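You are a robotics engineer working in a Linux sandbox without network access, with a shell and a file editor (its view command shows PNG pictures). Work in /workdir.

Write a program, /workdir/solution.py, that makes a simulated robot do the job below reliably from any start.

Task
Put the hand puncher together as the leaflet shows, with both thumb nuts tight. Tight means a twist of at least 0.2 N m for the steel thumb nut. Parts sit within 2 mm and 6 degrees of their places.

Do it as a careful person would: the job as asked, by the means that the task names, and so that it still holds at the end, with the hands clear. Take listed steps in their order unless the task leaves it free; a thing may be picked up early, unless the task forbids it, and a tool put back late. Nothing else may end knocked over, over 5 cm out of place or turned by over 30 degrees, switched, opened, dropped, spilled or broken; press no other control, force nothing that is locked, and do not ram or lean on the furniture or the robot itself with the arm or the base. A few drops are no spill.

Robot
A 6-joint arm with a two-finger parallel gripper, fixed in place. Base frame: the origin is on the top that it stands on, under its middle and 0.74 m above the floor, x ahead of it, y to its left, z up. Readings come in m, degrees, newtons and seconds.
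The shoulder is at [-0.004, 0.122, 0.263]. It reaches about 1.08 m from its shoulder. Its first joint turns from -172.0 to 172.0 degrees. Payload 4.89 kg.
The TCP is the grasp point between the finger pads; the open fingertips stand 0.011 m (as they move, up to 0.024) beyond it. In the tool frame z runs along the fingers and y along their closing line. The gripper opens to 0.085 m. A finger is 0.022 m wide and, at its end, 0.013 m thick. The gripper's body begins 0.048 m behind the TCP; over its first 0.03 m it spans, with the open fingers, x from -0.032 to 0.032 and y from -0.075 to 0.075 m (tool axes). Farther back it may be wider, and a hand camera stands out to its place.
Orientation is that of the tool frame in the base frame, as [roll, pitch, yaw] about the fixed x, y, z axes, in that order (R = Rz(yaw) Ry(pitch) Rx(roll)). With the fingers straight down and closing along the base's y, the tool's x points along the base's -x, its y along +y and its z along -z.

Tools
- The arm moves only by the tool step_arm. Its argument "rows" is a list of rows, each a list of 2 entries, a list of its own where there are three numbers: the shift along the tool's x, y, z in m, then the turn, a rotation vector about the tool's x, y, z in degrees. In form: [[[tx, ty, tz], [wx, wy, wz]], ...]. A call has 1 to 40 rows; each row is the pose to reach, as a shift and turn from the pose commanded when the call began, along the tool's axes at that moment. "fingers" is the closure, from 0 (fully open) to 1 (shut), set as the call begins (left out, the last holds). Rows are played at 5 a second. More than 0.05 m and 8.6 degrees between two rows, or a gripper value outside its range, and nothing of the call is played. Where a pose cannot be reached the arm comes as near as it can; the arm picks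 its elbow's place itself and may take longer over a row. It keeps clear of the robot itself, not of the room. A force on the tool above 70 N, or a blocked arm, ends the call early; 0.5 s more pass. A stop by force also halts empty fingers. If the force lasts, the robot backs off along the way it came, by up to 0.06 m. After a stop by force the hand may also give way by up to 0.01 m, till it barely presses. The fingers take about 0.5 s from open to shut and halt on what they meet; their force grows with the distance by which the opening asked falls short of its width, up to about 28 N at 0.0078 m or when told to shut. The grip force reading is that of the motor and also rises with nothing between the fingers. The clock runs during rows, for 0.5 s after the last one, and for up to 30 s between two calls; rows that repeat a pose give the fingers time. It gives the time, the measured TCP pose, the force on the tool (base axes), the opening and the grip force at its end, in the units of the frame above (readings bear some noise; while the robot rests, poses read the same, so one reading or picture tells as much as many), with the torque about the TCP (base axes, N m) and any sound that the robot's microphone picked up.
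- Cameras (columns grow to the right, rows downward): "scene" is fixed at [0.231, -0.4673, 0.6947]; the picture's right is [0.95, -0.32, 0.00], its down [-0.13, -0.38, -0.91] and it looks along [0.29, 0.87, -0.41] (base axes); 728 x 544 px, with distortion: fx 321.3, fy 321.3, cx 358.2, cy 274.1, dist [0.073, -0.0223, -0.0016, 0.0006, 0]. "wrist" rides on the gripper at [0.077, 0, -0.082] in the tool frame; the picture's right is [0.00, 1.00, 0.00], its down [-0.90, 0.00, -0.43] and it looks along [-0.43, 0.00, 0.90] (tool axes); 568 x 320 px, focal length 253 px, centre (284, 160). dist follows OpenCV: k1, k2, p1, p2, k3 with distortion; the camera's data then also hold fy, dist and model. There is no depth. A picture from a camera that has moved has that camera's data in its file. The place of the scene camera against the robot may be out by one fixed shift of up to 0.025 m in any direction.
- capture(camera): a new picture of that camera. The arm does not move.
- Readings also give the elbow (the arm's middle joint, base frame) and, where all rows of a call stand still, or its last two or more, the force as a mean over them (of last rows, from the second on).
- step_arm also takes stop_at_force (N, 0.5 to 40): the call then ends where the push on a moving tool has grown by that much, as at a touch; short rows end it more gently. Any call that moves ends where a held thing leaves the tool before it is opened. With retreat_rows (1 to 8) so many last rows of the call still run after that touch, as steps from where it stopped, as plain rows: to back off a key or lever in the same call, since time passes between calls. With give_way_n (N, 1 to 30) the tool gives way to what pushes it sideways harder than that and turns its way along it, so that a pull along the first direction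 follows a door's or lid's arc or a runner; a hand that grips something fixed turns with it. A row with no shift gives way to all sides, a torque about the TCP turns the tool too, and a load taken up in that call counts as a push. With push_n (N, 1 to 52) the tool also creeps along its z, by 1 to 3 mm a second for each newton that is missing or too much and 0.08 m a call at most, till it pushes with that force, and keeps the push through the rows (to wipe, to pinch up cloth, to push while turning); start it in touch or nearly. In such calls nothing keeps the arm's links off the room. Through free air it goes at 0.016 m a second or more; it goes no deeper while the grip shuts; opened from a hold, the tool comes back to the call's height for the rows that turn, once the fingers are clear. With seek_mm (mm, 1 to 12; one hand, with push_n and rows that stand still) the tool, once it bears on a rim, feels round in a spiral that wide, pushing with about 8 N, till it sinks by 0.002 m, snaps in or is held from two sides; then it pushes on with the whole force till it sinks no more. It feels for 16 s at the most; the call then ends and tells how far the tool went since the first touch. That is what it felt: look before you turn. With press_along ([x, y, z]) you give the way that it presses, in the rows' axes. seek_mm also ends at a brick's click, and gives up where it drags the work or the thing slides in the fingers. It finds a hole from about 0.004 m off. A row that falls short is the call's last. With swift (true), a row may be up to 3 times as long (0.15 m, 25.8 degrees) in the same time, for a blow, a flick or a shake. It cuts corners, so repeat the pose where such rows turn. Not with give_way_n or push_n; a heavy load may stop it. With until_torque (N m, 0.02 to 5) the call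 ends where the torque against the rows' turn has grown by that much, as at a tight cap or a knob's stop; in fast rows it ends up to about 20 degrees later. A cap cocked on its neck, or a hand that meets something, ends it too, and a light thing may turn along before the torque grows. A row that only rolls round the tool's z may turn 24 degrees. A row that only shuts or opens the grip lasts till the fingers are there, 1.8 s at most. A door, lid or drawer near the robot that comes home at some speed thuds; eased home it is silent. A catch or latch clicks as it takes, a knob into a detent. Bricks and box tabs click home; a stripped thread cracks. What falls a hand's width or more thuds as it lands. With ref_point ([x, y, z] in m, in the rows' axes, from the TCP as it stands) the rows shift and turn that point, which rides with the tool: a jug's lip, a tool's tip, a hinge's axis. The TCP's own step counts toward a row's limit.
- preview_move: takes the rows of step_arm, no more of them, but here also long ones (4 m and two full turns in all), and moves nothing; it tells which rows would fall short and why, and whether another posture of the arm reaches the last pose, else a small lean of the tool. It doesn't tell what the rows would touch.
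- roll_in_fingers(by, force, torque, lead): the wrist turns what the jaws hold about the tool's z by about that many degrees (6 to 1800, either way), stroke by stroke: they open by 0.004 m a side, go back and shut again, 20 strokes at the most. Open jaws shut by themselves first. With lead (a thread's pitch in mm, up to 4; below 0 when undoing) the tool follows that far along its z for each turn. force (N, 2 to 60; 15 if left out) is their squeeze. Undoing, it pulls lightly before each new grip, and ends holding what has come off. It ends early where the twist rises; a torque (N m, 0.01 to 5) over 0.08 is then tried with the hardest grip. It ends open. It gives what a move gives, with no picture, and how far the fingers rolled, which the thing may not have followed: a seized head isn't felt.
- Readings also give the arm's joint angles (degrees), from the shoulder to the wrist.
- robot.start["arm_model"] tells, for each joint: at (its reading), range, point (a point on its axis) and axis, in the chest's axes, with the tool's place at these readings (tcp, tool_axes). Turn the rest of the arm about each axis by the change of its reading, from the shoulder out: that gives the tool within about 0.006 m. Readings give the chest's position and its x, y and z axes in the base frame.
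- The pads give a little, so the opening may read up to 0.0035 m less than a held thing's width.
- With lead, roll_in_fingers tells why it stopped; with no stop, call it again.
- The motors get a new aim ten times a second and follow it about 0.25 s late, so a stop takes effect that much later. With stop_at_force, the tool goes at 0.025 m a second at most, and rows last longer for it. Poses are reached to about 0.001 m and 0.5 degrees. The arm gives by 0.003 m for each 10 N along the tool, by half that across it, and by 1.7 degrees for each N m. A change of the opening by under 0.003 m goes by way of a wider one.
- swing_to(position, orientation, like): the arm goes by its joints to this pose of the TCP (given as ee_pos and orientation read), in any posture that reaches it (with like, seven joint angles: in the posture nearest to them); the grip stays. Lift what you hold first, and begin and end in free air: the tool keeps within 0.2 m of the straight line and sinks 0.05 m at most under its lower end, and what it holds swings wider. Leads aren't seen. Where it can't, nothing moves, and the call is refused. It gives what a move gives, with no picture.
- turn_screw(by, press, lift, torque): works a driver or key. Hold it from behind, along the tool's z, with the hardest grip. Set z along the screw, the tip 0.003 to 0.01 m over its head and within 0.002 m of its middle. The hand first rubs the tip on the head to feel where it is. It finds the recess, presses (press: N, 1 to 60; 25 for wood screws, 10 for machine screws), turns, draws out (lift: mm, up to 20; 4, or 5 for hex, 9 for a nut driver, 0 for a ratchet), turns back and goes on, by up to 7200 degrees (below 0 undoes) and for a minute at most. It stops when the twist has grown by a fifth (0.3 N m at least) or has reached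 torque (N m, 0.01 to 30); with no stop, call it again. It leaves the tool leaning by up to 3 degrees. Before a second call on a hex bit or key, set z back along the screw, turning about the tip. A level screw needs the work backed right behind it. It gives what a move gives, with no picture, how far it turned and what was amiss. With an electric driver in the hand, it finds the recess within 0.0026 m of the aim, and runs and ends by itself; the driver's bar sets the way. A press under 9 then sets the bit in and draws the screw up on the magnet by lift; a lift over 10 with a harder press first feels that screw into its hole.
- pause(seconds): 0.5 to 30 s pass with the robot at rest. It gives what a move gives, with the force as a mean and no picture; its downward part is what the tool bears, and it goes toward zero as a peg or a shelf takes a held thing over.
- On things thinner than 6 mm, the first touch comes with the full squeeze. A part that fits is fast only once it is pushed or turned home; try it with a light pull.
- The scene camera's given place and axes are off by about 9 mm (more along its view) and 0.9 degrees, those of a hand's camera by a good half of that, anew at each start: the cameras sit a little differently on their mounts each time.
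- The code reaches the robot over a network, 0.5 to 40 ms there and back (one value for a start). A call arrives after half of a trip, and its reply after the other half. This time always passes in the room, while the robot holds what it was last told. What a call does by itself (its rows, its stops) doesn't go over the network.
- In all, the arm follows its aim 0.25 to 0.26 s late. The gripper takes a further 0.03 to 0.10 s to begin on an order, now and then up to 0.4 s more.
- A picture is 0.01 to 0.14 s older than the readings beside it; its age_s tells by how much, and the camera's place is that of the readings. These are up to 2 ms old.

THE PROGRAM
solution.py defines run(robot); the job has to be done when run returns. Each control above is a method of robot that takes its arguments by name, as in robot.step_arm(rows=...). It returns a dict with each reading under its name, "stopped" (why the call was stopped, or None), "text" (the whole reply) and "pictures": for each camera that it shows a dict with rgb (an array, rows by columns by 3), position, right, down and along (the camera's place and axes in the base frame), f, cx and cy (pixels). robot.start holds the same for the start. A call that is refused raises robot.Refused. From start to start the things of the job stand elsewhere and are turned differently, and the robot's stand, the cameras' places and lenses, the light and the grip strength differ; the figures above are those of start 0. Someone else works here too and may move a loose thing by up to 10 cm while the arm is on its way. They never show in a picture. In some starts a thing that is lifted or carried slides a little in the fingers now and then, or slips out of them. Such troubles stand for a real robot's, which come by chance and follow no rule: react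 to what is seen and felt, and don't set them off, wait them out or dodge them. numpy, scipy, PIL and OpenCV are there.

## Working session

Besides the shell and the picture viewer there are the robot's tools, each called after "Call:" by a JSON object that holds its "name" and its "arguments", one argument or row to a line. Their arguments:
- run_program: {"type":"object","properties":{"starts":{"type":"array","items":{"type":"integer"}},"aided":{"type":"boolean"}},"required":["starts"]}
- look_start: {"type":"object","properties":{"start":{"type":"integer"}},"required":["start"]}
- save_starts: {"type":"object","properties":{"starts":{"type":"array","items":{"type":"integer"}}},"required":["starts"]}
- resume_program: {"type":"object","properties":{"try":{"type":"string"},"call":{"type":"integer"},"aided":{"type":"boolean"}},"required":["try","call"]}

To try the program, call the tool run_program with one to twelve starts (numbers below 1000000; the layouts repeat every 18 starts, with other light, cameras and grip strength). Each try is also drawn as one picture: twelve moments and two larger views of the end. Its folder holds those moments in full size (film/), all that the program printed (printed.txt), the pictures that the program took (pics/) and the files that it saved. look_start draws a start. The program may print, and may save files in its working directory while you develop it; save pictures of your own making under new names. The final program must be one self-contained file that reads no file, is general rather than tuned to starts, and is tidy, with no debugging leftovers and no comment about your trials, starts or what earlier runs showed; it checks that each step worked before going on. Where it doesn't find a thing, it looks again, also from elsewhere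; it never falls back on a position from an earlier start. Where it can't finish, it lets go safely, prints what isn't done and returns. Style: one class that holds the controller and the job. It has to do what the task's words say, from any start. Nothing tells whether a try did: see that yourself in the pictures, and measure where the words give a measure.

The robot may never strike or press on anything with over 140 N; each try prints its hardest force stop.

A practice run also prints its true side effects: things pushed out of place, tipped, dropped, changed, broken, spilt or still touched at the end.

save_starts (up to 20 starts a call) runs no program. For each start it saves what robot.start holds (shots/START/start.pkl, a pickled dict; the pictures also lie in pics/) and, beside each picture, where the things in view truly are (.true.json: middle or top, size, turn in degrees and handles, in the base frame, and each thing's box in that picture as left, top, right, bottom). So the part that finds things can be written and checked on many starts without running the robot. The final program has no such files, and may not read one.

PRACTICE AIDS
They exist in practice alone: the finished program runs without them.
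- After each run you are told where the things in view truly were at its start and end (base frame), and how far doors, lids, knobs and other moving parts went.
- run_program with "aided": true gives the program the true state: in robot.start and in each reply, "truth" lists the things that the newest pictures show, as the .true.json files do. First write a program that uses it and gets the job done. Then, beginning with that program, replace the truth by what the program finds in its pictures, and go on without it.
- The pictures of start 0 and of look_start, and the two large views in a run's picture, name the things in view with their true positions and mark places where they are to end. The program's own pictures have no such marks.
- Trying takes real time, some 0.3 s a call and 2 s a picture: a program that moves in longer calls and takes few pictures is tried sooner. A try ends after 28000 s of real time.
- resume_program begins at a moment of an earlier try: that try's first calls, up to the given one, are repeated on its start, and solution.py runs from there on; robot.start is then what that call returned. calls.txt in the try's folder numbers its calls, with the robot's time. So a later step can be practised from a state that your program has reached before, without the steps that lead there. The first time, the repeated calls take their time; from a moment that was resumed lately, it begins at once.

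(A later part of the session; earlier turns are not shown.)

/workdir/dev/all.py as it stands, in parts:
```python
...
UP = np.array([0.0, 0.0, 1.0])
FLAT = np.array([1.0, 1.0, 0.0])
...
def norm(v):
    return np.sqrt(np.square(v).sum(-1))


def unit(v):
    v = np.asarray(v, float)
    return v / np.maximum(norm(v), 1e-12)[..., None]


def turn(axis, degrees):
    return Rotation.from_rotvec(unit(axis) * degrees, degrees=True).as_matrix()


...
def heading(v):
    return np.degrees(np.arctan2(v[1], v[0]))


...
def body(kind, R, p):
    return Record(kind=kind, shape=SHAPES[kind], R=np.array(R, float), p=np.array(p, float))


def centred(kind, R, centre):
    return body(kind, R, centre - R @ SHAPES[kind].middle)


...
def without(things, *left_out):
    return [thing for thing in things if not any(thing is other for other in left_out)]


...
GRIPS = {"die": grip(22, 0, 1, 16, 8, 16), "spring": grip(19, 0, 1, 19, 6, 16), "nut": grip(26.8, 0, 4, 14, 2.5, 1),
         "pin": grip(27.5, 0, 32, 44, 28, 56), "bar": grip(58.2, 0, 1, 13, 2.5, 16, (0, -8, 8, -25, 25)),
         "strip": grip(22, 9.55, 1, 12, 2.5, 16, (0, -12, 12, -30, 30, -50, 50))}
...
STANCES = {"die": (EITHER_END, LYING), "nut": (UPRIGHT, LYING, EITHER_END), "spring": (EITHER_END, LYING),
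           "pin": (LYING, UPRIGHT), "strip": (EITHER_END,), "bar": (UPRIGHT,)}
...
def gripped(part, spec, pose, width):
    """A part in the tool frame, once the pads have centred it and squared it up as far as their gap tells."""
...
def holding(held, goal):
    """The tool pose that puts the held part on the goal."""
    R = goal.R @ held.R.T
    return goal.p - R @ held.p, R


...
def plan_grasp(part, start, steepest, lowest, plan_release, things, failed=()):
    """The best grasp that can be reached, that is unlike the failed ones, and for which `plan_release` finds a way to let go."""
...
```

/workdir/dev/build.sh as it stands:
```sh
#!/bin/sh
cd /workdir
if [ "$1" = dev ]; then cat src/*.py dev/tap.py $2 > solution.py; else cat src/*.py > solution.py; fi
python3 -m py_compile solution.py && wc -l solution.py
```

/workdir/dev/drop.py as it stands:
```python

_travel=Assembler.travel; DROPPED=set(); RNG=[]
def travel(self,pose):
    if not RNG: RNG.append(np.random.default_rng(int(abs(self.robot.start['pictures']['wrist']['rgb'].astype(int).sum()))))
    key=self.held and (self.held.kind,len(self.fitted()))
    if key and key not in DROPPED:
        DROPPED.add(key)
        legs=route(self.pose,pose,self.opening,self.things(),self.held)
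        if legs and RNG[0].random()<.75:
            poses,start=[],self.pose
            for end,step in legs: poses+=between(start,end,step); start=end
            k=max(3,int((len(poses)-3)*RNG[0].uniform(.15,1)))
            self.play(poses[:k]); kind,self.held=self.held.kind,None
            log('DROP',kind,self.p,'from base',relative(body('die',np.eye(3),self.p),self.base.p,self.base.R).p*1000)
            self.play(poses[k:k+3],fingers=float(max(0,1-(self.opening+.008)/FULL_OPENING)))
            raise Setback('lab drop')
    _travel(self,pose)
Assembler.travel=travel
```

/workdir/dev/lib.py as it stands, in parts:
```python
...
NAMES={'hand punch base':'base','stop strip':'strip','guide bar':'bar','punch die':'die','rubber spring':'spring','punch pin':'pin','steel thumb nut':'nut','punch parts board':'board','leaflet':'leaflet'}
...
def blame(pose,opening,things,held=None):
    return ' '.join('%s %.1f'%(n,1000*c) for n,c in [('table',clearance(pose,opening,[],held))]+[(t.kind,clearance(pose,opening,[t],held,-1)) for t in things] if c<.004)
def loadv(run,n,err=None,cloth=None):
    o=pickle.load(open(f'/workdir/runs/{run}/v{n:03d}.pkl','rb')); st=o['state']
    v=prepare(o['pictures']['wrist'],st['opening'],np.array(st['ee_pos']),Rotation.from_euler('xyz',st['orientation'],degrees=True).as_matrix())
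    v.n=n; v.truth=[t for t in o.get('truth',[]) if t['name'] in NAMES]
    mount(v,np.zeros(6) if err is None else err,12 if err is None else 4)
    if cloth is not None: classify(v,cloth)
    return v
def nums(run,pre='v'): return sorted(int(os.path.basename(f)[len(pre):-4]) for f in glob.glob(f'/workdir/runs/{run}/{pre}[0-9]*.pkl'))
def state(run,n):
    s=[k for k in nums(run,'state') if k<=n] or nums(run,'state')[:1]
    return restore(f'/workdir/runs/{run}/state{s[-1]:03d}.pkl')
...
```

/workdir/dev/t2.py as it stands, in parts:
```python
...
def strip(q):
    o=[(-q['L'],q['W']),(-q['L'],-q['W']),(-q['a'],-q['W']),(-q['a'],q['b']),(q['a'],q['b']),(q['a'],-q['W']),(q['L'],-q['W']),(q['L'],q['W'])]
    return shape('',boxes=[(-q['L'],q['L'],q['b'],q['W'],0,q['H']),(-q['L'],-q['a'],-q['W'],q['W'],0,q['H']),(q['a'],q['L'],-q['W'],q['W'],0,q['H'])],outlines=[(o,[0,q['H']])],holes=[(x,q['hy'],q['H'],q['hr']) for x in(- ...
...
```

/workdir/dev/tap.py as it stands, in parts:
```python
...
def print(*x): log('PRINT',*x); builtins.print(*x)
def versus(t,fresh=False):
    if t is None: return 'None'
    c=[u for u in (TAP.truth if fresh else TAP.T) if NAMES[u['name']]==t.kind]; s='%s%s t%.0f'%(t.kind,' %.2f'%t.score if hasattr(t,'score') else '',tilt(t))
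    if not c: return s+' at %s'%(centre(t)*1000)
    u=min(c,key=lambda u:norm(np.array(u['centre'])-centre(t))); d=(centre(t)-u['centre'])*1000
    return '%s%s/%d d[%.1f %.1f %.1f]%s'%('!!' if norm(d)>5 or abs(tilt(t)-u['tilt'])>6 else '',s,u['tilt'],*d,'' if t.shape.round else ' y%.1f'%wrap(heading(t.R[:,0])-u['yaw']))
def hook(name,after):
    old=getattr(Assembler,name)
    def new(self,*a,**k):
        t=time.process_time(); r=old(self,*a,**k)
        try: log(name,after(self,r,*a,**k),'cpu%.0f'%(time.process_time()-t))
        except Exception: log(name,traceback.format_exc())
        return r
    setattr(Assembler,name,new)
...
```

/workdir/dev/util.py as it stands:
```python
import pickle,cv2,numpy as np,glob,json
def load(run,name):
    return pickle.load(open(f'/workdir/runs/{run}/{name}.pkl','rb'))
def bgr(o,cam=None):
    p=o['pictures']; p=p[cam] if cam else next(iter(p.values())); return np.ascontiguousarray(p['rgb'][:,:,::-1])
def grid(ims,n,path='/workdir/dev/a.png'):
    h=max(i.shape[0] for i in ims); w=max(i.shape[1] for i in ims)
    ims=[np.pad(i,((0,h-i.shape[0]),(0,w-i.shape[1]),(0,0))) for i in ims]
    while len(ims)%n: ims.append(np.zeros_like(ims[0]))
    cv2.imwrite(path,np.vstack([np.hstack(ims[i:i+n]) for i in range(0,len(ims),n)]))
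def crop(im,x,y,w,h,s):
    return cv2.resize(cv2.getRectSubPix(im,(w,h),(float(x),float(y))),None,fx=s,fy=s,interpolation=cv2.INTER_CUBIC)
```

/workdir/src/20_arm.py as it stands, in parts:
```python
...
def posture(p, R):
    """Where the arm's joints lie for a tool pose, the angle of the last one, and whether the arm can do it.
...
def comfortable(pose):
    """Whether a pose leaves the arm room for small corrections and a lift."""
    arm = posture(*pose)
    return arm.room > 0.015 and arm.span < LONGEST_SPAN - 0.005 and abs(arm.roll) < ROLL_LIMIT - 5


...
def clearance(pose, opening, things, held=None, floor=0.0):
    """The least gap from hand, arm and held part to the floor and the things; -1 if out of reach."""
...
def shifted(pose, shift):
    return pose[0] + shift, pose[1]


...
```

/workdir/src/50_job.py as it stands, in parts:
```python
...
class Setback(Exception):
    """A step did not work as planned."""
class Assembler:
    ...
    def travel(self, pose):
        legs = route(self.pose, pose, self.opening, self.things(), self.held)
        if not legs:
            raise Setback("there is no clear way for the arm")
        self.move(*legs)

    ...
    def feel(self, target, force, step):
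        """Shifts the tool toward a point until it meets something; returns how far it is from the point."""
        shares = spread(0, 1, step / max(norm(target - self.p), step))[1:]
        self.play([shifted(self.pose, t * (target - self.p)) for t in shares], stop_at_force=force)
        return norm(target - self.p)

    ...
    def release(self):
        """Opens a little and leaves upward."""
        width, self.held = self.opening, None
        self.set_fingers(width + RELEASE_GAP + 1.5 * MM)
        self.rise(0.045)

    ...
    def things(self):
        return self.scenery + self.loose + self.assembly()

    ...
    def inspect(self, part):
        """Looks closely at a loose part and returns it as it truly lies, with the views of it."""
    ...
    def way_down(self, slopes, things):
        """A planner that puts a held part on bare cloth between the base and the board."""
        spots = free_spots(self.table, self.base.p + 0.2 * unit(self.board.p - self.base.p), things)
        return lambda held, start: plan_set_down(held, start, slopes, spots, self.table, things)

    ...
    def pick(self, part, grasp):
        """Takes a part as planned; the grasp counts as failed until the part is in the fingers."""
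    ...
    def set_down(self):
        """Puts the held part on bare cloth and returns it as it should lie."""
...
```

Call:
{"name": "run_program", "arguments": {
  "starts": [66,92,94,95,96,97],
  "aided": true
}}

```text
start 66: the program ran to its end; ended at 1235 s after 458 calls; force stops 0; side effects: none; picture: runs/025_start66/film.png
truly, at the start (base frame, m): hand punch base middle [0.492, -0.282, 0.027], turned -92.0 degrees; stop strip middle [0.741, -0.575, 0.016], turned 135.0 degrees; guide bar middle [0.685, -0.63, 0.016], turned 135.0 degrees; punch die middle [0.813, -0.719, 0.009], turned -87.0 degrees; rubber spring middle [0.653, -0.327, 0.01], turned -23.0 degrees; punch pin middle [0.611, -0.397, 0.024], turned 120.0 degrees; punch die middle [0.899, -0.598, 0.009], turned -25.0 degrees; rubber spring middle [0.495, -0.509, 0.01], turned 25.0 degrees; punch pin middle [0.55, -0.455, 0.024], turned -43.0 degrees; steel thumb nut middle [0.388, -0.424, 0.008], turned -33.0 degrees; steel thumb nut middle [0.509, -0.613, 0.008], turned 119.0 degrees
truly, at the end (base frame, m): hand punch base middle [0.49, -0.282, 0.027], turned -91.0 degrees; stop strip middle [0.502, -0.282, 0.024], turned -91.0 degrees; guide bar middle [0.494, -0.282, 0.038], turned -91.0 degrees; rubber spring middle [0.476, -0.247, 0.052], turned -32.0 degrees; punch pin middle [0.477, -0.248, 0.056], turned 129.0 degrees; rubber spring middle [0.475, -0.315, 0.052], turned 35.0 degrees; punch pin middle [0.475, -0.315, 0.056], turned -35.0 degrees; steel thumb nut middle [0.514, -0.204, 0.052], turned -30.0 degrees; steel thumb nut middle [0.511, -0.36, 0.052], turned 103.0 degrees
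Setback: the die is no longer in the fingers.
Setback: the spring is not between the fingers.
The hand puncher is assembled and both nuts are tight.

start 92: the program ran to its end; ended at 1048 s after 370 calls; force stops 0; side effects: none; picture: runs/025_start92/film.png
truly, at the start (base frame, m): hand punch base middle [0.541, -0.181, 0.027], turned -40.0 degrees; stop strip middle [0.902, -0.59, 0.014], turned 135.0 degrees; guide bar middle [0.756, -0.559, 0.016], turned 135.0 degrees; punch die middle [0.744, -0.627, 0.009], turned -57.0 degrees; rubber spring middle [0.601, -0.418, 0.01], turned 167.0 degrees; punch pin middle [0.556, -0.448, 0.024], turned 158.0 degrees; punch die middle [0.646, -0.318, 0.009], turned 143.0 degrees; rubber spring middle [0.825, -0.489, 0.019], turned -92.0 degrees; punch pin middle [0.924, -0.497, 0.033], turned 89.0 degrees; steel thumb nut middle [0.584, -0.334, 0.008], turned 81.0 degrees; steel thumb nut middle [0.696, -0.242, 0.008], turned -34.0 degrees; punch parts board middle [0.778, -0.481, 0.021], turned 135.0 degrees
truly, at the end (base frame, m): hand punch base middle [0.539, -0.18, 0.027], turned -40.0 degrees; guide bar middle [0.541, -0.177, 0.038], turned -40.0 degrees; punch die middle [0.556, -0.213, 0.02], turned -57.0 degrees; rubber spring middle [0.503, -0.17, 0.052], turned -172.0 degrees; punch pin middle [0.503, -0.17, 0.056], turned 178.0 degrees; punch die middle [0.504, -0.17, 0.02], turned -176.0 degrees; rubber spring middle [0.555, -0.212, 0.052], turned -88.0 degrees; punch pin middle [0.555, -0.213, 0.056], turned 89.0 degrees; steel thumb nut middle [0.493, -0.113, 0.052], turned 68.0 degrees; steel thumb nut middle [0.613, -0.213, 0.052], turned -55.0 degrees
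The hand puncher is assembled and both nuts are tight.

start 94: the program ran to its end; ended at 1101 s after 406 calls; force stops 0; side effects: none; picture: runs/025_start94/film.png
truly, at the start (base frame, m): hand punch base middle [0.493, 0.013, 0.027], turned -94.0 degrees; stop strip middle [0.88, 0.004, 0.016], turned 178.0 degrees; guide bar middle [0.985, -0.077, 0.016], turned 178.0 degrees; punch die middle [0.765, -0.207, 0.009], turned 43.0 degrees; rubber spring middle [0.797, -0.053, 0.019], turned 84.0 degrees; punch pin middle [0.792, 0.061, 0.033], turned 130.0 degrees; punch die middle [0.676, 0.121, 0.009], turned 46.0 degrees; rubber spring middle [1.027, 0.075, 0.01], turned -103.0 degrees; punch pin middle [0.65, -0.052, 0.024], turned 14.0 degrees; steel thumb nut middle [0.797, -0.149, 0.008], turned 170.0 degrees; steel thumb nut middle [0.623, -0.117, 0.008], turned -34.0 degrees
truly, at the end (base frame, m): hand punch base middle [0.49, 0.013, 0.027], turned -94.0 degrees; stop strip middle [0.502, 0.013, 0.024], turned -95.0 degrees; guide bar middle [0.492, 0.012, 0.038], turned -94.0 degrees; rubber spring middle [0.477, 0.048, 0.052], turned 93.0 degrees; punch pin middle [0.471, -0.021, 0.056], turned 116.0 degrees; rubber spring middle [0.472, -0.02, 0.052], turned -156.0 degrees; punch pin middle [0.477, 0.048, 0.056], turned 20.0 degrees; steel thumb nut middle [0.506, -0.066, 0.052], turned 140.0 degrees; steel thumb nut middle [0.517, 0.089, 0.052], turned -67.0 degrees
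truly, parts that move: plate cleaner flip lid turns from 0 (shut) to 140 (open) degrees: 125 at the start, 125 to 125 on the way, 125 at the end
Setback: the nut is no longer in the fingers.
The hand puncher is assembled and both nuts are tight.

start 95: the program ran to its end; ended at 1005 s after 358 calls; force stops 0; side effects: none; picture: runs/025_start95/film.png
truly, at the start (base frame, m): hand punch base middle [0.546, 0.025, 0.027], turned -90.0 degrees; stop strip middle [1.054, 0.066, 0.012], turned -173.0 degrees; guide bar middle [0.929, -0.125, 0.012], turned -9.0 degrees; punch die middle [0.804, -0.114, 0.009], turned 95.0 degrees; rubber spring middle [0.866, 0.051, 0.019], turned 155.0 degrees; punch pin middle [0.776, -0.04, 0.033], turned -70.0 degrees; punch die middle [0.971, 0.008, 0.018], turned 83.0 degrees; rubber spring middle [0.836, -0.021, 0.019], turned 111.0 degrees; punch pin middle [0.639, -0.077, 0.024], turned 161.0 degrees; steel thumb nut middle [0.793, 0.052, 0.017], turned 72.0 degrees; steel thumb nut middle [0.911, -0.031, 0.017], turned 111.0 degrees; plate cleaner cap middle [0.5, -0.47, 0.231], turned -165.0 degrees; plate cleaner flip lid middle [0.508, -0.499, 0.254], turned to 125.0 degrees (shut 0.0, open 140.0); plate cleaner bottle middle [0.5, -0.47, 0.119], turned -165.0 degrees; leaflet middle [0.79, -0.338, 0.133], turned -177.0 degrees
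truly, at the end (base frame, m): hand punch base middle [0.543, 0.025, 0.027], turned -90.0 degrees; stop strip middle [0.556, 0.024, 0.024], turned -90.0 degrees; guide bar middle [0.546, 0.024, 0.038], turned -90.0 degrees; punch pin middle [0.528, -0.009, 0.056], turned -81.0 degrees; punch pin middle [0.528, 0.058, 0.056], turned 171.0 degrees; steel thumb nut middle [0.565, 0.103, 0.052], turned 45.0 degrees; steel thumb nut middle [0.565, -0.053, 0.052], turned 77.0 degrees
truly, parts that move: plate cleaner flip lid turns from 0 (shut) to 140 (open) degrees: 125 at the start, 125 to 125 on the way, 125 at the end
The hand puncher is assembled and both nuts are tight.

start 96: the program ran to its end; ended at 1154 s after 419 calls; force stops 0; side effects: none; picture: runs/025_start96/film.png
truly, at the start (base frame, m): hand punch base middle [0.486, -0.025, 0.027], turned 122.0 degrees; stop strip middle [0.953, 0.035, 0.016], turned -178.0 degrees; guide bar middle [0.955, -0.043, 0.016], turned -178.0 degrees; punch die middle [0.908, -0.14, 0.009], turned -157.0 degrees; rubber spring middle [0.724, 0.054, 0.01], turned -43.0 degrees; punch pin middle [0.7, 0.105, 0.024], turned 149.0 degrees; punch die middle [1.101, 0.108, 0.009], turned -56.0 degrees; rubber spring middle [0.61, 0.088, 0.01], turned -105.0 degrees; punch pin middle [0.768, -0.117, 0.024], turned -179.0 degrees; steel thumb nut middle [0.642, 0.041, 0.008], turned -143.0 degrees; steel thumb nut middle [0.853, -0.154, 0.008], turned -90.0 degrees; punch parts board middle [0.913, 0.026, 0.021], turned -178.0 degrees; plate cleaner bottle middle [0.55, -0.47, 0.119], turned -165.0 degrees; leaflet middle [0.893, -0.328, 0.133], turned -172.0 degrees
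truly, at the end (base frame, m): hand punch base middle [0.484, -0.025, 0.027], turned 122.0 degrees; stop strip middle [0.474, -0.032, 0.024], turned 122.0 degrees; guide bar middle [0.481, -0.027, 0.038], turned 121.0 degrees; rubber spring middle [0.479, 0.011, 0.052], turned -64.0 degrees; punch pin middle [0.479, 0.011, 0.056], turned 131.0 degrees; rubber spring middle [0.515, -0.046, 0.052], turned -122.0 degrees; punch pin middle [0.515, -0.046, 0.056], turned 54.0 degrees; steel thumb nut middle [0.506, -0.103, 0.052], turned 175.0 degrees; steel thumb nut middle [0.424, 0.03, 0.052], turned 69.0 degrees
truly, parts that move: plate cleaner flip lid turns from 0 (shut) to 140 (open) degrees: 125 at the start, 125 to 125 on the way, 125 at the end
Setback: the nut is no longer in the fingers.
The hand puncher is assembled and both nuts are tight.

start 97: the program ran to its end; ended at 1151 s after 432 calls; force stops 0; side effects: none; picture: runs/025_start97/film.png
truly, at the start (base frame, m): hand punch base middle [0.484, 0.069, 0.027], turned 16.0 degrees; stop strip middle [0.986, -0.139, 0.007], turned -178.0 degrees; guide bar middle [0.936, -0.038, 0.016], turned 176.0 degrees; punch die middle [0.742, 0.058, 0.012], turned -110.0 degrees; rubber spring middle [0.912, 0.034, 0.019], turned -71.0 degrees; punch pin middle [0.662, -0.028, 0.024], turned -137.0 degrees; punch die middle [1.113, 0.061, 0.009], turned -83.0 degrees; rubber spring middle [0.591, -0.144, 0.01], turned 102.0 degrees; punch pin middle [0.54, -0.05, 0.024], turned -72.0 degrees; steel thumb nut middle [0.719, -0.044, 0.008], turned -156.0 degrees; steel thumb nut middle [0.834, -0.126, 0.008], turned 2.0 degrees; plate cleaner cap middle [0.55, -0.47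, 0.231], turned -165.0 degrees; plate cleaner flip lid middle [0.558, -0.499, 0.254], turned to 125.0 degrees (shut 0.0, open 140.0); large printing plate middle [0.276, -0.356, 0.0], turned -180.0 degrees; plate cleaner bottle middle [0.55, -0.47, 0.119], turned -165.0 degrees
truly, at the end (base frame, m): hand punch base middle [0.483, 0.07, 0.027], turned 17.0 degrees; stop strip middle [0.479, 0.082, 0.024], turned 16.0 degrees; guide bar middle [0.481, 0.073, 0.038], turned 17.0 degrees; rubber spring middle [0.519, 0.065, 0.052], turned -72.0 degrees; punch pin middle [0.519, 0.066, 0.056], turned -120.0 degrees; rubber spring middle [0.454, 0.046, 0.052], turned 122.0 degrees; punch pin middle [0.454, 0.046, 0.056], turned -57.0 degrees; steel thumb nut middle [0.402, 0.069, 0.052], turned 177.0 degrees; steel thumb nut middle [0.551, 0.113, 0.052], turned -12.0 degrees
truly, parts that move: plate cleaner flip lid turns from 0 (shut) to 140 (open) degrees: 125 at the start, 125 to 125 on the way, 125 at the end
Setback: the strip is no longer in the fingers.
The hand puncher is assembled and both nuts are tight.
```

```bash
cd /workdir; cat > dev/lab5.py <<'E'

_assemble=Assembler.assemble; DONE=[]
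def assemble(self):
    if not DONE:
        DONE.append(1)
        self.slots=self.slots[:3]
        die=max([p for p in self.loose if p.kind=='die'],key=lambda p:norm(p.p)); strip=self.inspect([p for p in self.loose if p.kind=='strip'][0])
        others=without(self.things(),strip,die)
        if norm(die.p)>1.07:
            die=self.inspect(die); others=without(self.things(),strip,die); u=unit(die.p*FLAT); push=1.18-norm(die.p)
            def rel(held,start):
                for end in (0,180):
                    pose=holding(held,body('strip',turn(UP,heading(u)+end),die.p*FLAT-.113*u+.0105*UP))
                    if comfortable(shifted(pose,(push+.007)*u)) and all(clearance(shifted(pose,t*u),held.width,others,held)>.001 for t in (0,push)): return Record(cost=0,pose=pose)
            g=plan_grasp(strip,self.pose,180,.0025,rel,others+[die]); self.pick(strip,g); r=rel(self.held,self.pose)
            self.travel(shifted(r.pose,.04*UP)); self.feel(r.pose[0],3,.002); self.feel(self.p+(push+.007)*u,8,.002); self.feel(self.p-.01*u,8,.002)
            die.p=die.p+push*u; self.set_down()
        else:
            u=unit(strip.p*FLAT); others=others+[die]
            for R in (1.19,1.18,1.17,1.16):
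                goal=body('strip',turn(UP,heading(strip.R[:,0])),R*u)
                def rel(held,start):
                    pose=holding(held,goal)
                    if comfortable(pose) and clearance(pose,held.width+.01,others)>.001: return Record(cost=0,pose=pose)
                g=plan_grasp(strip,self.pose,180,.0025,rel,others)
                if g: break
            self.pick(strip,g); pose=holding(self.held,goal); self.travel(shifted(pose,.03*UP)); self.feel(pose[0]-.003*UP,3,.002); self.release()
        raise Setback('lab: pushed out')
    _assemble(self)
Assembler.assemble=assemble
hook('rake_in',lambda s,r,p,st:versus(p))
E
dev/build.sh dev dev/lab5.py
```

```text
1810 solution.py
```

Call:
{"name": "run_program", "arguments": {
  "starts": [96,84,89,86],
  "aided": true
}}

```text
start 96: the program ran to its end; ended at 502 s after 234 calls; force stops 0; side effects: none; picture: runs/026_start96/film.png
truly, at the start (base frame, m): hand punch base middle [0.486, -0.025, 0.027], turned 122.0 degrees; stop strip middle [0.953, 0.035, 0.016], turned -178.0 degrees; guide bar middle [0.955, -0.043, 0.016], turned -178.0 degrees; punch die middle [0.908, -0.14, 0.009], turned -157.0 degrees; rubber spring middle [0.724, 0.054, 0.01], turned -43.0 degrees; punch pin middle [0.7, 0.105, 0.024], turned 149.0 degrees; punch die middle [1.101, 0.108, 0.009], turned -56.0 degrees; rubber spring middle [0.61, 0.088, 0.01], turned -105.0 degrees; punch pin middle [0.768, -0.117, 0.024], turned -179.0 degrees; steel thumb nut middle [0.642, 0.041, 0.008], turned -143.0 degrees; steel thumb nut middle [0.853, -0.154, 0.008], turned -90.0 degrees; punch parts board middle [0.913, 0.026, 0.021], turned -178.0 degrees; plate cleaner bottle middle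 [0.55, -0.47, 0.119], turned -165.0 degrees; leaflet middle [0.893, -0.328, 0.133], turned -172.0 degrees
truly, at the end (base frame, m): hand punch base middle [0.486, -0.025, 0.027], turned 122.0 degrees; stop strip middle [0.476, -0.032, 0.025], turned 122.0 degrees; guide bar middle [0.955, -0.043, 0.016], turned -178.0 degrees; punch die middle [0.516, -0.046, 0.02], turned -152.0 degrees; rubber spring middle [0.724, 0.054, 0.01], turned -43.0 degrees; punch pin middle [0.7, 0.105, 0.024], turned 149.0 degrees; punch die middle [0.481, 0.012, 0.02], turned -56.0 degrees; rubber spring middle [0.61, 0.088, 0.01], turned -105.0 degrees; punch pin middle [0.696, -0.125, 0.024], turned -55.0 degrees; steel thumb nut middle [0.642, 0.041, 0.008], turned -143.0 degrees; steel thumb nut middle [0.853, -0.154, 0.008], turned -90.0 degrees
truly, parts that move: plate cleaner flip lid turns from 0 (shut) to 140 (open) degrees: 125 at the start, 125 to 125 on the way, 125 at the end
Setback: lab: pushed out.
The hand puncher is assembled and both nuts are tight.

start 84: the program crashed; ended at 85 s after 39 calls; force stops 0; side effects: none; picture: runs/026_start84/film.png
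truly, at the start (base frame, m): hand punch base middle [0.492, -0.282, 0.027], turned -92.0 degrees; stop strip middle [0.741, -0.575, 0.016], turned 135.0 degrees; guide bar middle [0.685, -0.63, 0.016], turned 135.0 degrees; punch die middle [0.813, -0.719, 0.009], turned -87.0 degrees; rubber spring middle [0.653, -0.327, 0.01], turned -23.0 degrees; punch pin middle [0.611, -0.397, 0.024], turned 120.0 degrees; punch die middle [0.899, -0.598, 0.009], turned -25.0 degrees; rubber spring middle [0.495, -0.509, 0.01], turned 25.0 degrees; punch pin middle [0.55, -0.455, 0.024], turned -43.0 degrees; steel thumb nut middle [0.388, -0.424, 0.008], turned -33.0 degrees; steel thumb nut middle [0.509, -0.613, 0.008], turned 119.0 degrees
truly, at the end (base frame, m): hand punch base middle [0.492, -0.282, 0.027], turned -92.0 degrees; stop strip middle [0.741, -0.575, 0.016], turned 135.0 degrees; guide bar middle [0.685, -0.63, 0.016], turned 135.0 degrees; punch die middle [0.813, -0.719, 0.009], turned -87.0 degrees; rubber spring middle [0.653, -0.327, 0.01], turned -23.0 degrees; punch pin middle [0.611, -0.397, 0.024], turned 120.0 degrees; punch die middle [0.899, -0.598, 0.009], turned -25.0 degrees; rubber spring middle [0.495, -0.509, 0.01], turned 25.0 degrees; punch pin middle [0.55, -0.455, 0.024], turned -43.0 degrees; steel thumb nut middle [0.388, -0.424, 0.008], turned -33.0 degrees; steel thumb nut middle [0.509, -0.613, 0.008], turned 119.0 degrees; punch parts board middle [0.707, -0.552, 0.021], turned 135.0 degrees; leaflet middle [0.436, -0.766, 0.133], turned 141.0 degrees
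Traceback (most recent call last):
  File "solution.py", line 1773, in run
    try: Assembler(TAP).run()
         ~~~~~~~~~~~~~~~~~~^^
  File "solution.py", line 1691, in run
    self.assemble()
    ~~~~~~~~~~~~~^^
  File "solution.py", line 1794, in assemble
    g=plan_grasp(strip,self.pose,180,.0025,rel,others+[die]); self.pick(strip,g); r=rel(self.held,self.pose)
                                                              ~~~~~~~~~^^^^^^^^^
  File "solution.py", line 1743, in new
    t=time.process_time(); r=old(self,*a,**k)
                             ~~~^^^^^^^^^^^^^
  File "solution.py", line 1469, in pick
    self.failed_grasps.append(grasp.pose)
                              ^^^^^^^^^^
AttributeError: 'NoneType' object has no attribute 'pose'

start 89: the program ran to its end; ended at 350 s after 178 calls; force stops 0; side effects: none; picture: runs/026_start89/film.png
truly, at the start (base frame, m): hand punch base middle [0.501, 0.112, 0.027], turned 130.0 degrees; stop strip middle [1.074, 0.167, 0.013], turned 42.0 degrees; guide bar middle [0.93, 0.039, 0.016], turned 180.0 degrees; punch die middle [0.9, -0.033, 0.009], turned 97.0 degrees; rubber spring middle [0.799, 0.168, 0.019], turned -75.0 degrees; punch pin middle [0.958, -0.054, 0.024], turned 45.0 degrees; punch die middle [0.616, -0.067, 0.009], turned -123.0 degrees; rubber spring middle [0.819, 0.228, 0.01], turned 2.0 degrees; punch pin middle [0.742, 0.14, 0.033], turned -25.0 degrees; steel thumb nut middle [0.668, 0.0, 0.008], turned 132.0 degrees; steel thumb nut middle [0.665, 0.198, 0.008], turned -26.0 degrees; plate cleaner cap middle [0.55, -0.37, 0.231], turned -165.0 degrees; plate cleaner flip lid middle [0.558, -0.399, 0.254], turned to 125.0 degrees (shut 0.0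, open 140.0); plate cleaner bottle middle [0.55, -0.37, 0.119], turned -165.0 degrees; large printing plate middle [0.276, -0.256, 0.0], turned -180.0 degrees
truly, at the end (base frame, m): hand punch base middle [0.501, 0.112, 0.027], turned 130.0 degrees; stop strip middle [0.492, 0.105, 0.025], turned 130.0 degrees; guide bar middle [0.93, 0.039, 0.016], turned 180.0 degrees; punch die middle [0.491, 0.148, 0.02], turned 128.0 degrees; rubber spring middle [0.799, 0.168, 0.019], turned -75.0 degrees; punch pin middle [0.958, -0.054, 0.024], turned 45.0 degrees; punch die middle [0.534, 0.096, 0.02], turned -112.0 degrees; rubber spring middle [0.819, 0.228, 0.01], turned 2.0 degrees; punch pin middle [0.742, 0.14, 0.033], turned -25.0 degrees; steel thumb nut middle [0.668, 0.0, 0.008], turned 132.0 degrees; steel thumb nut middle [0.665, 0.198, 0.008], turned -26.0 degrees
truly, parts that move: plate cleaner flip lid turns from 0 (shut) to 140 (open) degrees: 125 at the start, 125 to 125 on the way, 125 at the end
Setback: there is no clear way for the arm.
The hand puncher is assembled and both nuts are tight.

start 86: the program ran to its end; ended at 551 s after 260 calls; force stops 0; side effects: none; picture: runs/026_start86/film.png
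truly, at the start (base frame, m): hand punch base middle [0.545, 0.132, 0.027], turned -155.0 degrees; stop strip middle [1.061, 0.194, 0.014], turned 166.0 degrees; guide bar middle [0.93, 0.039, 0.016], turned 180.0 degrees; punch die middle [0.717, 0.19, 0.011], turned -92.0 degrees; rubber spring middle [1.078, 0.029, 0.01], turned -34.0 degrees; punch pin middle [0.842, -0.029, 0.024], turned 173.0 degrees; punch die middle [0.763, -0.017, 0.009], turned -5.0 degrees; rubber spring middle [0.597, 0.014, 0.01], turned -158.0 degrees; punch pin middle [0.639, 0.015, 0.024], turned -92.0 degrees; steel thumb nut middle [0.892, 0.224, 0.009], turned -97.0 degrees; steel thumb nut middle [0.813, 0.173, 0.017], turned -55.0 degrees; plate cleaner cap middle [0.55, -0.37, 0.231], turned -165.0 degrees; plate cleaner flip lid middle [0.558, -0.399, 0.254], turned to 125.0 degrees (shut 0.0, open 140.0); plate cleaner bottle middle [0.55, -0.37, 0.119], turned -165.0 degrees; leaflet middle [0.781, -0.181, 0.133], turned -178.0 degrees; large printing plate middle [0.275, -0.257, 0.0], turned -180.0 degrees
truly, at the end (base frame, m): hand punch base middle [0.545, 0.132, 0.027], turned -155.0 degrees; stop strip middle [0.551, 0.12, 0.025], turned -155.0 degrees; guide bar middle [0.93, 0.039, 0.016], turned 180.0 degrees; punch die middle [0.57, 0.159, 0.02], turned -119.0 degrees; rubber spring middle [1.078, 0.029, 0.01], turned -34.0 degrees; punch pin middle [0.842, -0.029, 0.024], turned 173.0 degrees; punch die middle [0.508, 0.131, 0.02], turned -8.0 degrees; rubber spring middle [0.597, 0.014, 0.01], turned -158.0 degrees; punch pin middle [0.639, 0.015, 0.024], turned -91.0 degrees; steel thumb nut middle [0.892, 0.224, 0.009], turned -97.0 degrees; steel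 thumb nut middle [0.813, 0.173, 0.017], turned -55.0 degrees
truly, parts that move: plate cleaner flip lid turns from 0 (shut) to 140 (open) degrees: 125 at the start, 125 to 125 on the way, 125 at the end
Setback: the strip is not between the fingers.
Setback: something lies where the die was to be put down.
The hand puncher is assembled and both nuts are tight.
```

```bash
cd /workdir; for s in 96 89 86; do echo == $s; grep -v "overview\|locate_base\|seated None\|calibrate" runs/026_start$s/log.txt | sed -E 's/survey board[^,]*, leaflet[^,]*,/survey/; s/(spring|nut|pin) 0\.[0-9]+ t0\/0 d\[[^]]*\],? ?//g' | cut -c1-170 | head -38; done
```

```text
== 96
#30 47s survey strip 0.91 t0/0 d[-0.1 0.1 -0.5] y-0.0, bar 0.81 t0/0 d[0.6 -0.5 0.0] y-0.1, die 0.81 t0/0 d[-0.3 -1.0 -0.5], die 0.70 t0/0 d[0.4 0.1 -0.5], cpu19
#36 75s inspect strip 0.90 t0/0 d[-0.1 0.5 -0.5] y-0.0 r0.95 cpu1
#40 80s inspect die 0.73 t0/0 d[-0.2 0.5 -0.5] r1.11 cpu1
#49 98s see_held [ 0.07 -0.01 -0.19] [-0.07 -0.15 -0.25] model: strip t0/0 d[-0.1 -0.2 -0.5] y-0.3 open 22.2 cpu0
#49 98s pick support 0.85 open 22.2 cpu0
#49 98s     route [60, 80, 80] 38
#54 116s     route [100, 100, 62] 40
#58 132s set_down at [670.64 -60.63   0.16] tilt 0 low -0.1 cpu0
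#58 132s PRINT Setback: lab: pushed out.
#103 192s survey strip 0.88 t0/0 d[1.0 0.5 -0.5] y-0.0, die 0.84 t0/0 d[-0.2 -1.1 -0.5], die 0.77 t0/0 d[0.7 -0.0 -0.5] cpu13
#107 211s inspect die 0.84 t0/0 d[0.2 0.0 -0.5] r0.92 cpu1
#107 211s choose_grasp direct True lean 0 slant 0 open 36 cost 0.01 cpu0
#115 225s see_held [ 1.69 -0.08 -1.55] [-0.01 -0.76 -0.  ] model: die t0/0 d[-0.2 1.1 -0.5] open 21.6 cpu0
#115 225s pick support 0.74 open 21.6 cpu0
#115 225s     route [70, 103, 103] 33
#118 234s see_held [-0.33 -0.03  0.43] [-0.01  1.69  0.  ] model: die t0/0 d[-0.4 0.6 0.5] open 21.6 cpu0
#122 246s     step_arm seek stopped in row 2: it sank and bears again, or is held from two sides;   [-0.2 -0.6 -0.9]
#123 247s lower_into True [-0.28  0.98 -0.31] cpu0
#130 256s seated ok | support 0.85 colour 0.74 die t0/0 d[0.4 0.2 -0.7] off [-0.25  0.38 -0.67] cpu0
#136 274s inspect die 0.83 t0/0 d[-0.3 0.1 -0.5] r1.18 cpu1
#136 274s choose_grasp None cpu1
#142 286s inspect strip 0.89 t0/0 d[0.1 0.6 -0.5] y-0.2 r0.67 cpu1
#150 313s see_held [-0.05  0.08 -0.19] [ 0.01  0.02 -0.21] model: strip t0/0 d[0.3 0.7 -0.4] y-0.6 open 22.0 cpu0
#150 313s pick support 0.70 open 22.0 cpu0
#150 313s     route [120, 120, 79] 28
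#154 333s     route [100, 100, 60] 39
#158 348s set_down at [670.84 -60.95   0.45] tilt 0 low 0.0 cpu0
#158 348s rake_in !!die 0.83 t0/0 d[-9.6 -1.0 -0.5] cpu14
#163 359s inspect die 0.71 t0/0 d[-0.7 0.5 -0.5] r1.11 cpu1
#163 359s choose_grasp direct False lean 39 slant 39 open 36 cost 1.84 cpu1
#171 376s see_held [-0.19 -0.01 -0.33] [ 0.   -0.61 -0.  ] model: die t0/0 d[-0.5 -0.6 -0.5] open 21.7 cpu0
#171 376s pick support 0.63 open 21.7 cpu0
#171 376s     route [90, 90, 59] 28
#175 392s set_down at [ 730.03 -164.13    0.13] tilt 1 low 0.8 cpu0
#180 401s inspect die 0.75 t0/0 d[0.7 0.4 -0.5] r0.75 cpu1
#180 401s choose_grasp direct True lean 0 slant 0 open 36 cost 0.02 cpu0
#188 414s see_held [ 0.34  0.02 -0.8 ] [-0.   -1.62  0.  ] model: die t0/0 d[0.4 0.2 -0.5] open 21.4 cpu0
#188 414s pick support 0.70 open 21.4 cpu0
== 89
#30 47s survey strip 0.84 t3/4 d[0.6 -0.7 0.3] y-0.4, bar 0.89 t0/0 d[-0.2 -0.4 0.0] y0.0, die 0.80 t0/0 d[-0.3 -1.0 -0.5], die 0.77 t0/0 d[0.4 -1.1 -0.5], cpu30
#36 87s inspect strip 0.89 t4/4 d[0.4 -1.1 -0.3] y-0.5 r1.09 cpu1
#44 108s see_held [ 2.82 -0.51 -4.86] [ 0.02  5.1  -0.01] model: !!strip t3/4 d[-4.1 -5.4 -0.0] y-1.7 open 41.0 cpu0
#44 108s pick support 0.53 open 41.0 cpu0
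#44 108s     route None 38
#44 108s PRINT Setback: there is no clear way for the arm.
#44 108s     route [90, 90, 58] 38
#48 124s set_down at [720.03 -89.87   1.4 ] tilt 0 low 1.1 cpu0
#94 186s survey strip 0.85 t0/0 d[0.3 -0.3 -0.5] y0.3, die 0.82 t0/0 d[-0.7 -0.8 -0.5], die 0.78 t0/0 d[0.6 -1.2 -0.5] cpu12
#98 204s inspect die 0.81 t0/0 d[-0.0 0.0 -0.5] r0.62 cpu1
#98 204s choose_grasp direct True lean 0 slant 0 open 36 cost 0.02 cpu0
#106 216s see_held [ 0.4   0.03 -0.79] [-0.01  2.4   0.  ] model: die t0/0 d[0.4 0.3 -0.5] open 21.9 cpu0
#106 216s pick support 0.72 open 21.9 cpu0
#106 216s     route [100, 102, 102] 32
#109 223s see_held [-0.47  0.02 -0.1 ] [ 0.   -0.93  0.  ] model: die t0/1 d[-0.1 0.5 -0.5] open 21.9 cpu0
#112 230s lower_into True [-0.22  0.19 -0.52] cpu0
#119 239s seated ok | support 0.85 colour 0.70 die t0/0 d[0.5 0.0 0.1] off [ 0.04 -0.1   0.16] cpu0
#123 246s inspect die 0.84 t0/0 d[0.0 0.3 -0.5] r0.90 cpu1
#123 246s choose_grasp direct True lean 0 slant 0 open 36 cost 0.04 cpu0
#131 260s see_held [ 0.33 -0.08 -0.76] [-0.02 -1.09 -0.  ] model: die t0/0 d[0.4 0.1 -0.4] open 21.9 cpu0
#131 260s pick support 0.74 open 21.9 cpu0
#131 260s     route [90, 101, 101] 31
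#134 270s see_held [-0.29  0.04 -0.04] [ 0.    2.26 -0.  ] model: die t0/1 d[-0.5 0.8 0.3] open 21.9 cpu0
#138 279s     step_arm seek stopped in row 2: it sank and bears again, or is held from two sides;   [-0.6 -1.2  2.3]
#139 280s lower_into True [-0.6  -0.09 -0.55] cpu0
#146 288s seated ok | support 0.86 colour 0.72 die t1/0 d[-0.3 -0.5 -0.2] off [ 0.19 -0.46 -0.16] cpu0
#152 299s inspect strip 0.89 t0/0 d[0.5 0.4 -0.5] y0.1 r0.73 cpu1
#152 299s choose_grasp direct True lean 0 slant 0 open 36 cost 0.22 cpu0
#160 312s see_held [-0.23  0.21 -0.78] [ 0.03 -0.62  0.05] model: strip t0/0 d[-0.2 0.1 -0.2] y0.1 open 22.2 cpu0
#160 312s pick support 0.81 open 22.2 cpu0
#160 312s     route [100, 100, 97] 28
#163 320s see_held [-0.57 -0.14  0.38] [-0.03 -0.3   0.05] model: strip t0/0 d[0.2 -0.4 -0.1] y0.3 open 22.2 cpu0
#167 333s lower_into True [-0.37  0.64  0.38] cpu0
#174 342s seated ok | support 0.92 colour 0.84 strip t1/0 d[-0.6 0.4 0.2] y0.3 off [-0.02  0.95  0.7 ] cpu0
#178 350s PRINT The hand puncher is assembled and both nuts are tight.
== 86
#29 48s survey strip 0.83 t4/4 d[-0.2 -0.3 1.0] y-0.2, bar 0.86 t0/0 d[0.7 -1.0 0.0] y0.0, die 0.79 t0/0 d[1.1 -1.4 -0.5], !!die 0.73 t80/90 d[2.6 0.2 -1.0], !!nut 0.72 t
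#35 88s inspect strip 0.90 t4/4 d[-0.3 -0.4 0.4] y-0.1 r1.08 cpu1
#42 113s PRINT Setback: the strip is not between the fingers.
#83 173s survey strip 0.87 t0/0 d[1.0 0.8 -0.5] y-0.5, die 0.84 t0/0 d[0.6 -1.4 -0.5], die 0.76 t90/90 d[0.2 -0.3 -0.2] cpu20
#87 199s inspect die 0.77 t90/90 d[0.1 -0.0 -0.3] r0.73 cpu1
#87 199s choose_grasp direct False lean 24 slant 66 open 36 cost 2.56 cpu1
#93 210s see_held [-0.68 -0.03  0.47] [-0.01  0.74 -0.03] model: die t90/90 d[0.1 -0.2 0.1] open 21.2 cpu0
#93 210s pick support 0.66 open 21.2 cpu0
#93 210s     route [80, 80, 57] 28
#96 220s PRINT Setback: something lies where the die was to be put down.
#96 220s     route [70, 70, 57] 56
#101 237s set_down at [686.06 209.65   1.45] tilt 8 low 0.7 cpu0
#155 315s survey strip 0.87 t0/0 d[0.9 0.8 -0.5] y-0.4, die 0.83 t0/0 d[0.7 -1.1 -0.5], die 0.73 t0/0 d[0.4 -0.3 -0.5] cpu19
#159 339s inspect die 0.86 t0/0 d[0.1 -0.7 -0.5] r0.72 cpu1
#159 339s choose_grasp direct True lean 0 slant 0 open 36 cost 0.01 cpu0
#167 352s see_held [-0.09  0.11 -0.4 ] [ 0.03  4.46 -0.  ] model: die t0/0 d[0.5 -0.1 -0.5] open 21.8 cpu0
#167 352s pick support 0.64 open 21.8 cpu0
#167 352s     route [90, 102, 102] 32
#170 359s see_held [-0.62  0.05 -0.32] [ 0.03  4.62 -0.  ] model: die t0/0 d[0.6 -0.3 0.1] open 21.8 cpu0
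#173 366s lower_into True [ 0.5  -0.04 -0.26] cpu0
#180 376s seated ok | support 0.84 colour 0.78 die t1/0 d[0.6 0.4 -0.8] off [ 0.54 -0.32 -0.71] cpu0
#184 383s inspect die 0.85 t0/0 d[0.4 -0.8 -0.5] r0.76 cpu1
#184 383s choose_grasp direct True lean 0 slant 0 open 36 cost 0.12 cpu1
#192 398s see_held [-0.05  0.05 -0.81] [ 0.    1.63 -0.  ] model: die t0/0 d[0.6 -0.9 -0.5] open 21.9 cpu0
#192 398s pick support 0.66 open 21.9 cpu0
#192 398s     route [90, 102, 102] 32
#195 406s see_held [0.73 0.04 0.94] [ 0.01 -1.09  0.  ] model: die t0/0 d[0.3 -0.9 1.9] open 21.2 cpu0
#199 418s     step_arm seek stopped in row 2: it sank and bears again, or is held from two sides;   [0.7 0.1 1.2]
#201 433s     step_arm seek stopped in row 2: it sank and bears again, or is held from two sides;   [ 2.1 -2.   0.9]
#202 434s lower_into True [-1.19  0.12  1.83] cpu0
#209 444s seated ok | support 0.87 colour 0.67 die t1/0 d[0.4 0.3 -0.1] off [-0.26  0.59 -0.01] cpu0
#215 452s inspect strip 0.93 t0/0 d[0.3 -0.0 -0.5] y-0.4 r1.15 cpu1
#215 452s choose_grasp direct False lean 39 slant 39 open 49 cost 5.50 cpu1
#223 469s see_held [-1.05 -0.18 -0.27] [ 0.24 -0.43  0.31] model: strip t0/0 d[-0.3 0.5 -0.3] y0.8 open 41.0 cpu0
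#223 469s pick support 0.83 open 41.0 cpu0
#223 469s     route [100, 100, 60] 28
#227 484s set_down at [690.3   94.92   0.32] tilt 0 low 0.1 cpu0
#234 496s inspect strip 0.92 t0/0 d[0.9 -0.3 -0.5] y0.4 r0.70 cpu1
```

```bash
cd /workdir/dev; cat > t50.py <<'E'
from lib import *
run='026_start86'; a=state(run,87)
v=loadv(run,93,a.mount_error,a.cloth); a.pose=v.tool_p,v.tool_R; a.p,a.R=a.pose
part=a.loose[-1]; a.loose=a.loose[:-1]; a.held=gripped(part,GRIPS['die'],a.pose,.0212)
print([(p.kind,p.p.round(3).tolist()) for p in a.loose])
for sl in STANCES['die']:
    pl=a.way_down(sl,a.things())(a.held,a.pose)
    if pl: break
print(sl,pl.pose[0],pl.pose[1][:,2],pl.cost,pl.spot)
T={}
for n in nums(run):
    if n<110:
        for t in loadv(run,n).truth: T[NAMES[t['name']],tuple(np.round(t['centre'],2))]=t
things=[centred(k[0],turn(UP,t['yaw']),np.array(t['centre'])) for k,t in T.items()]
print([k for k in T if k[0] not in('leaflet',)])
for h in (0,.032): print(blame(shifted(pl.pose,h*UP),.021,things,a.held), posture(*shifted(pl.pose,h*UP)).span)
E
python3 t50.py | sed 's/np.float64//g'; sed -n 93,97p ../runs/026_start86/calls.txt
```

```text
[('strip', [1.138, 0.195, 0.0]), ('die', [0.764, -0.018, 0.0])]
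(0, 180) [0.657 0.043 0.025] [ 0.735  0.424 -0.529] 0.42768714433678284 [0.67 0.05 0.  ]
[('base', ((0.55), (0.13), (0.03))), ('strip', ((1.06), (0.19), (0.01))), ('bar', ((0.93), (0.04), (0.02))), ('die', ((0.72), (0.19), (0.01))), ('spring', ((1.08), (0.03), (0.01))), ('pin', ((0.84), (-0.03), (0.02))), ('die', ((0.76), (-0.02), (0.01))), ('spring', ((0.6), (0.01), (0.01))), ('pin', ((0.64), (0.02), (0.02))), ('nut', ((0.89), (0.22), (0.01))), ('nut', ((0.81), (0.17), (0.02))), ('board', ((0.89), (0.11), (0.02))), ('strip', ((1.14), (0.19), (0.01))), ('die', ((0.68), (0.21), (0.01)))]
table 0.0 spring 0.4 pin -9.0 0.3710378143863164
pin -1.5 0.35698621722733825
93 210.3 s capture
94 217.0 s step_arm
95 219.1 s step_arm
96 220.2 s step_arm
97 228.1 s step_arm
```

```bash
cd /workdir; sed -i 's/k=max(3,int((len(poses)-3)\*RNG\[0\].uniform(.15,1)))/k=min(len(poses)-3,int(RNG[0].uniform(5,28)))/' dev/drop.py; grep -n "k=min" dev/drop.py; dev/build.sh dev dev/drop.py
```

```text
12:            k=min(len(poses)-3,int(RNG[0].uniform(5,28)))
1797 solution.py
```

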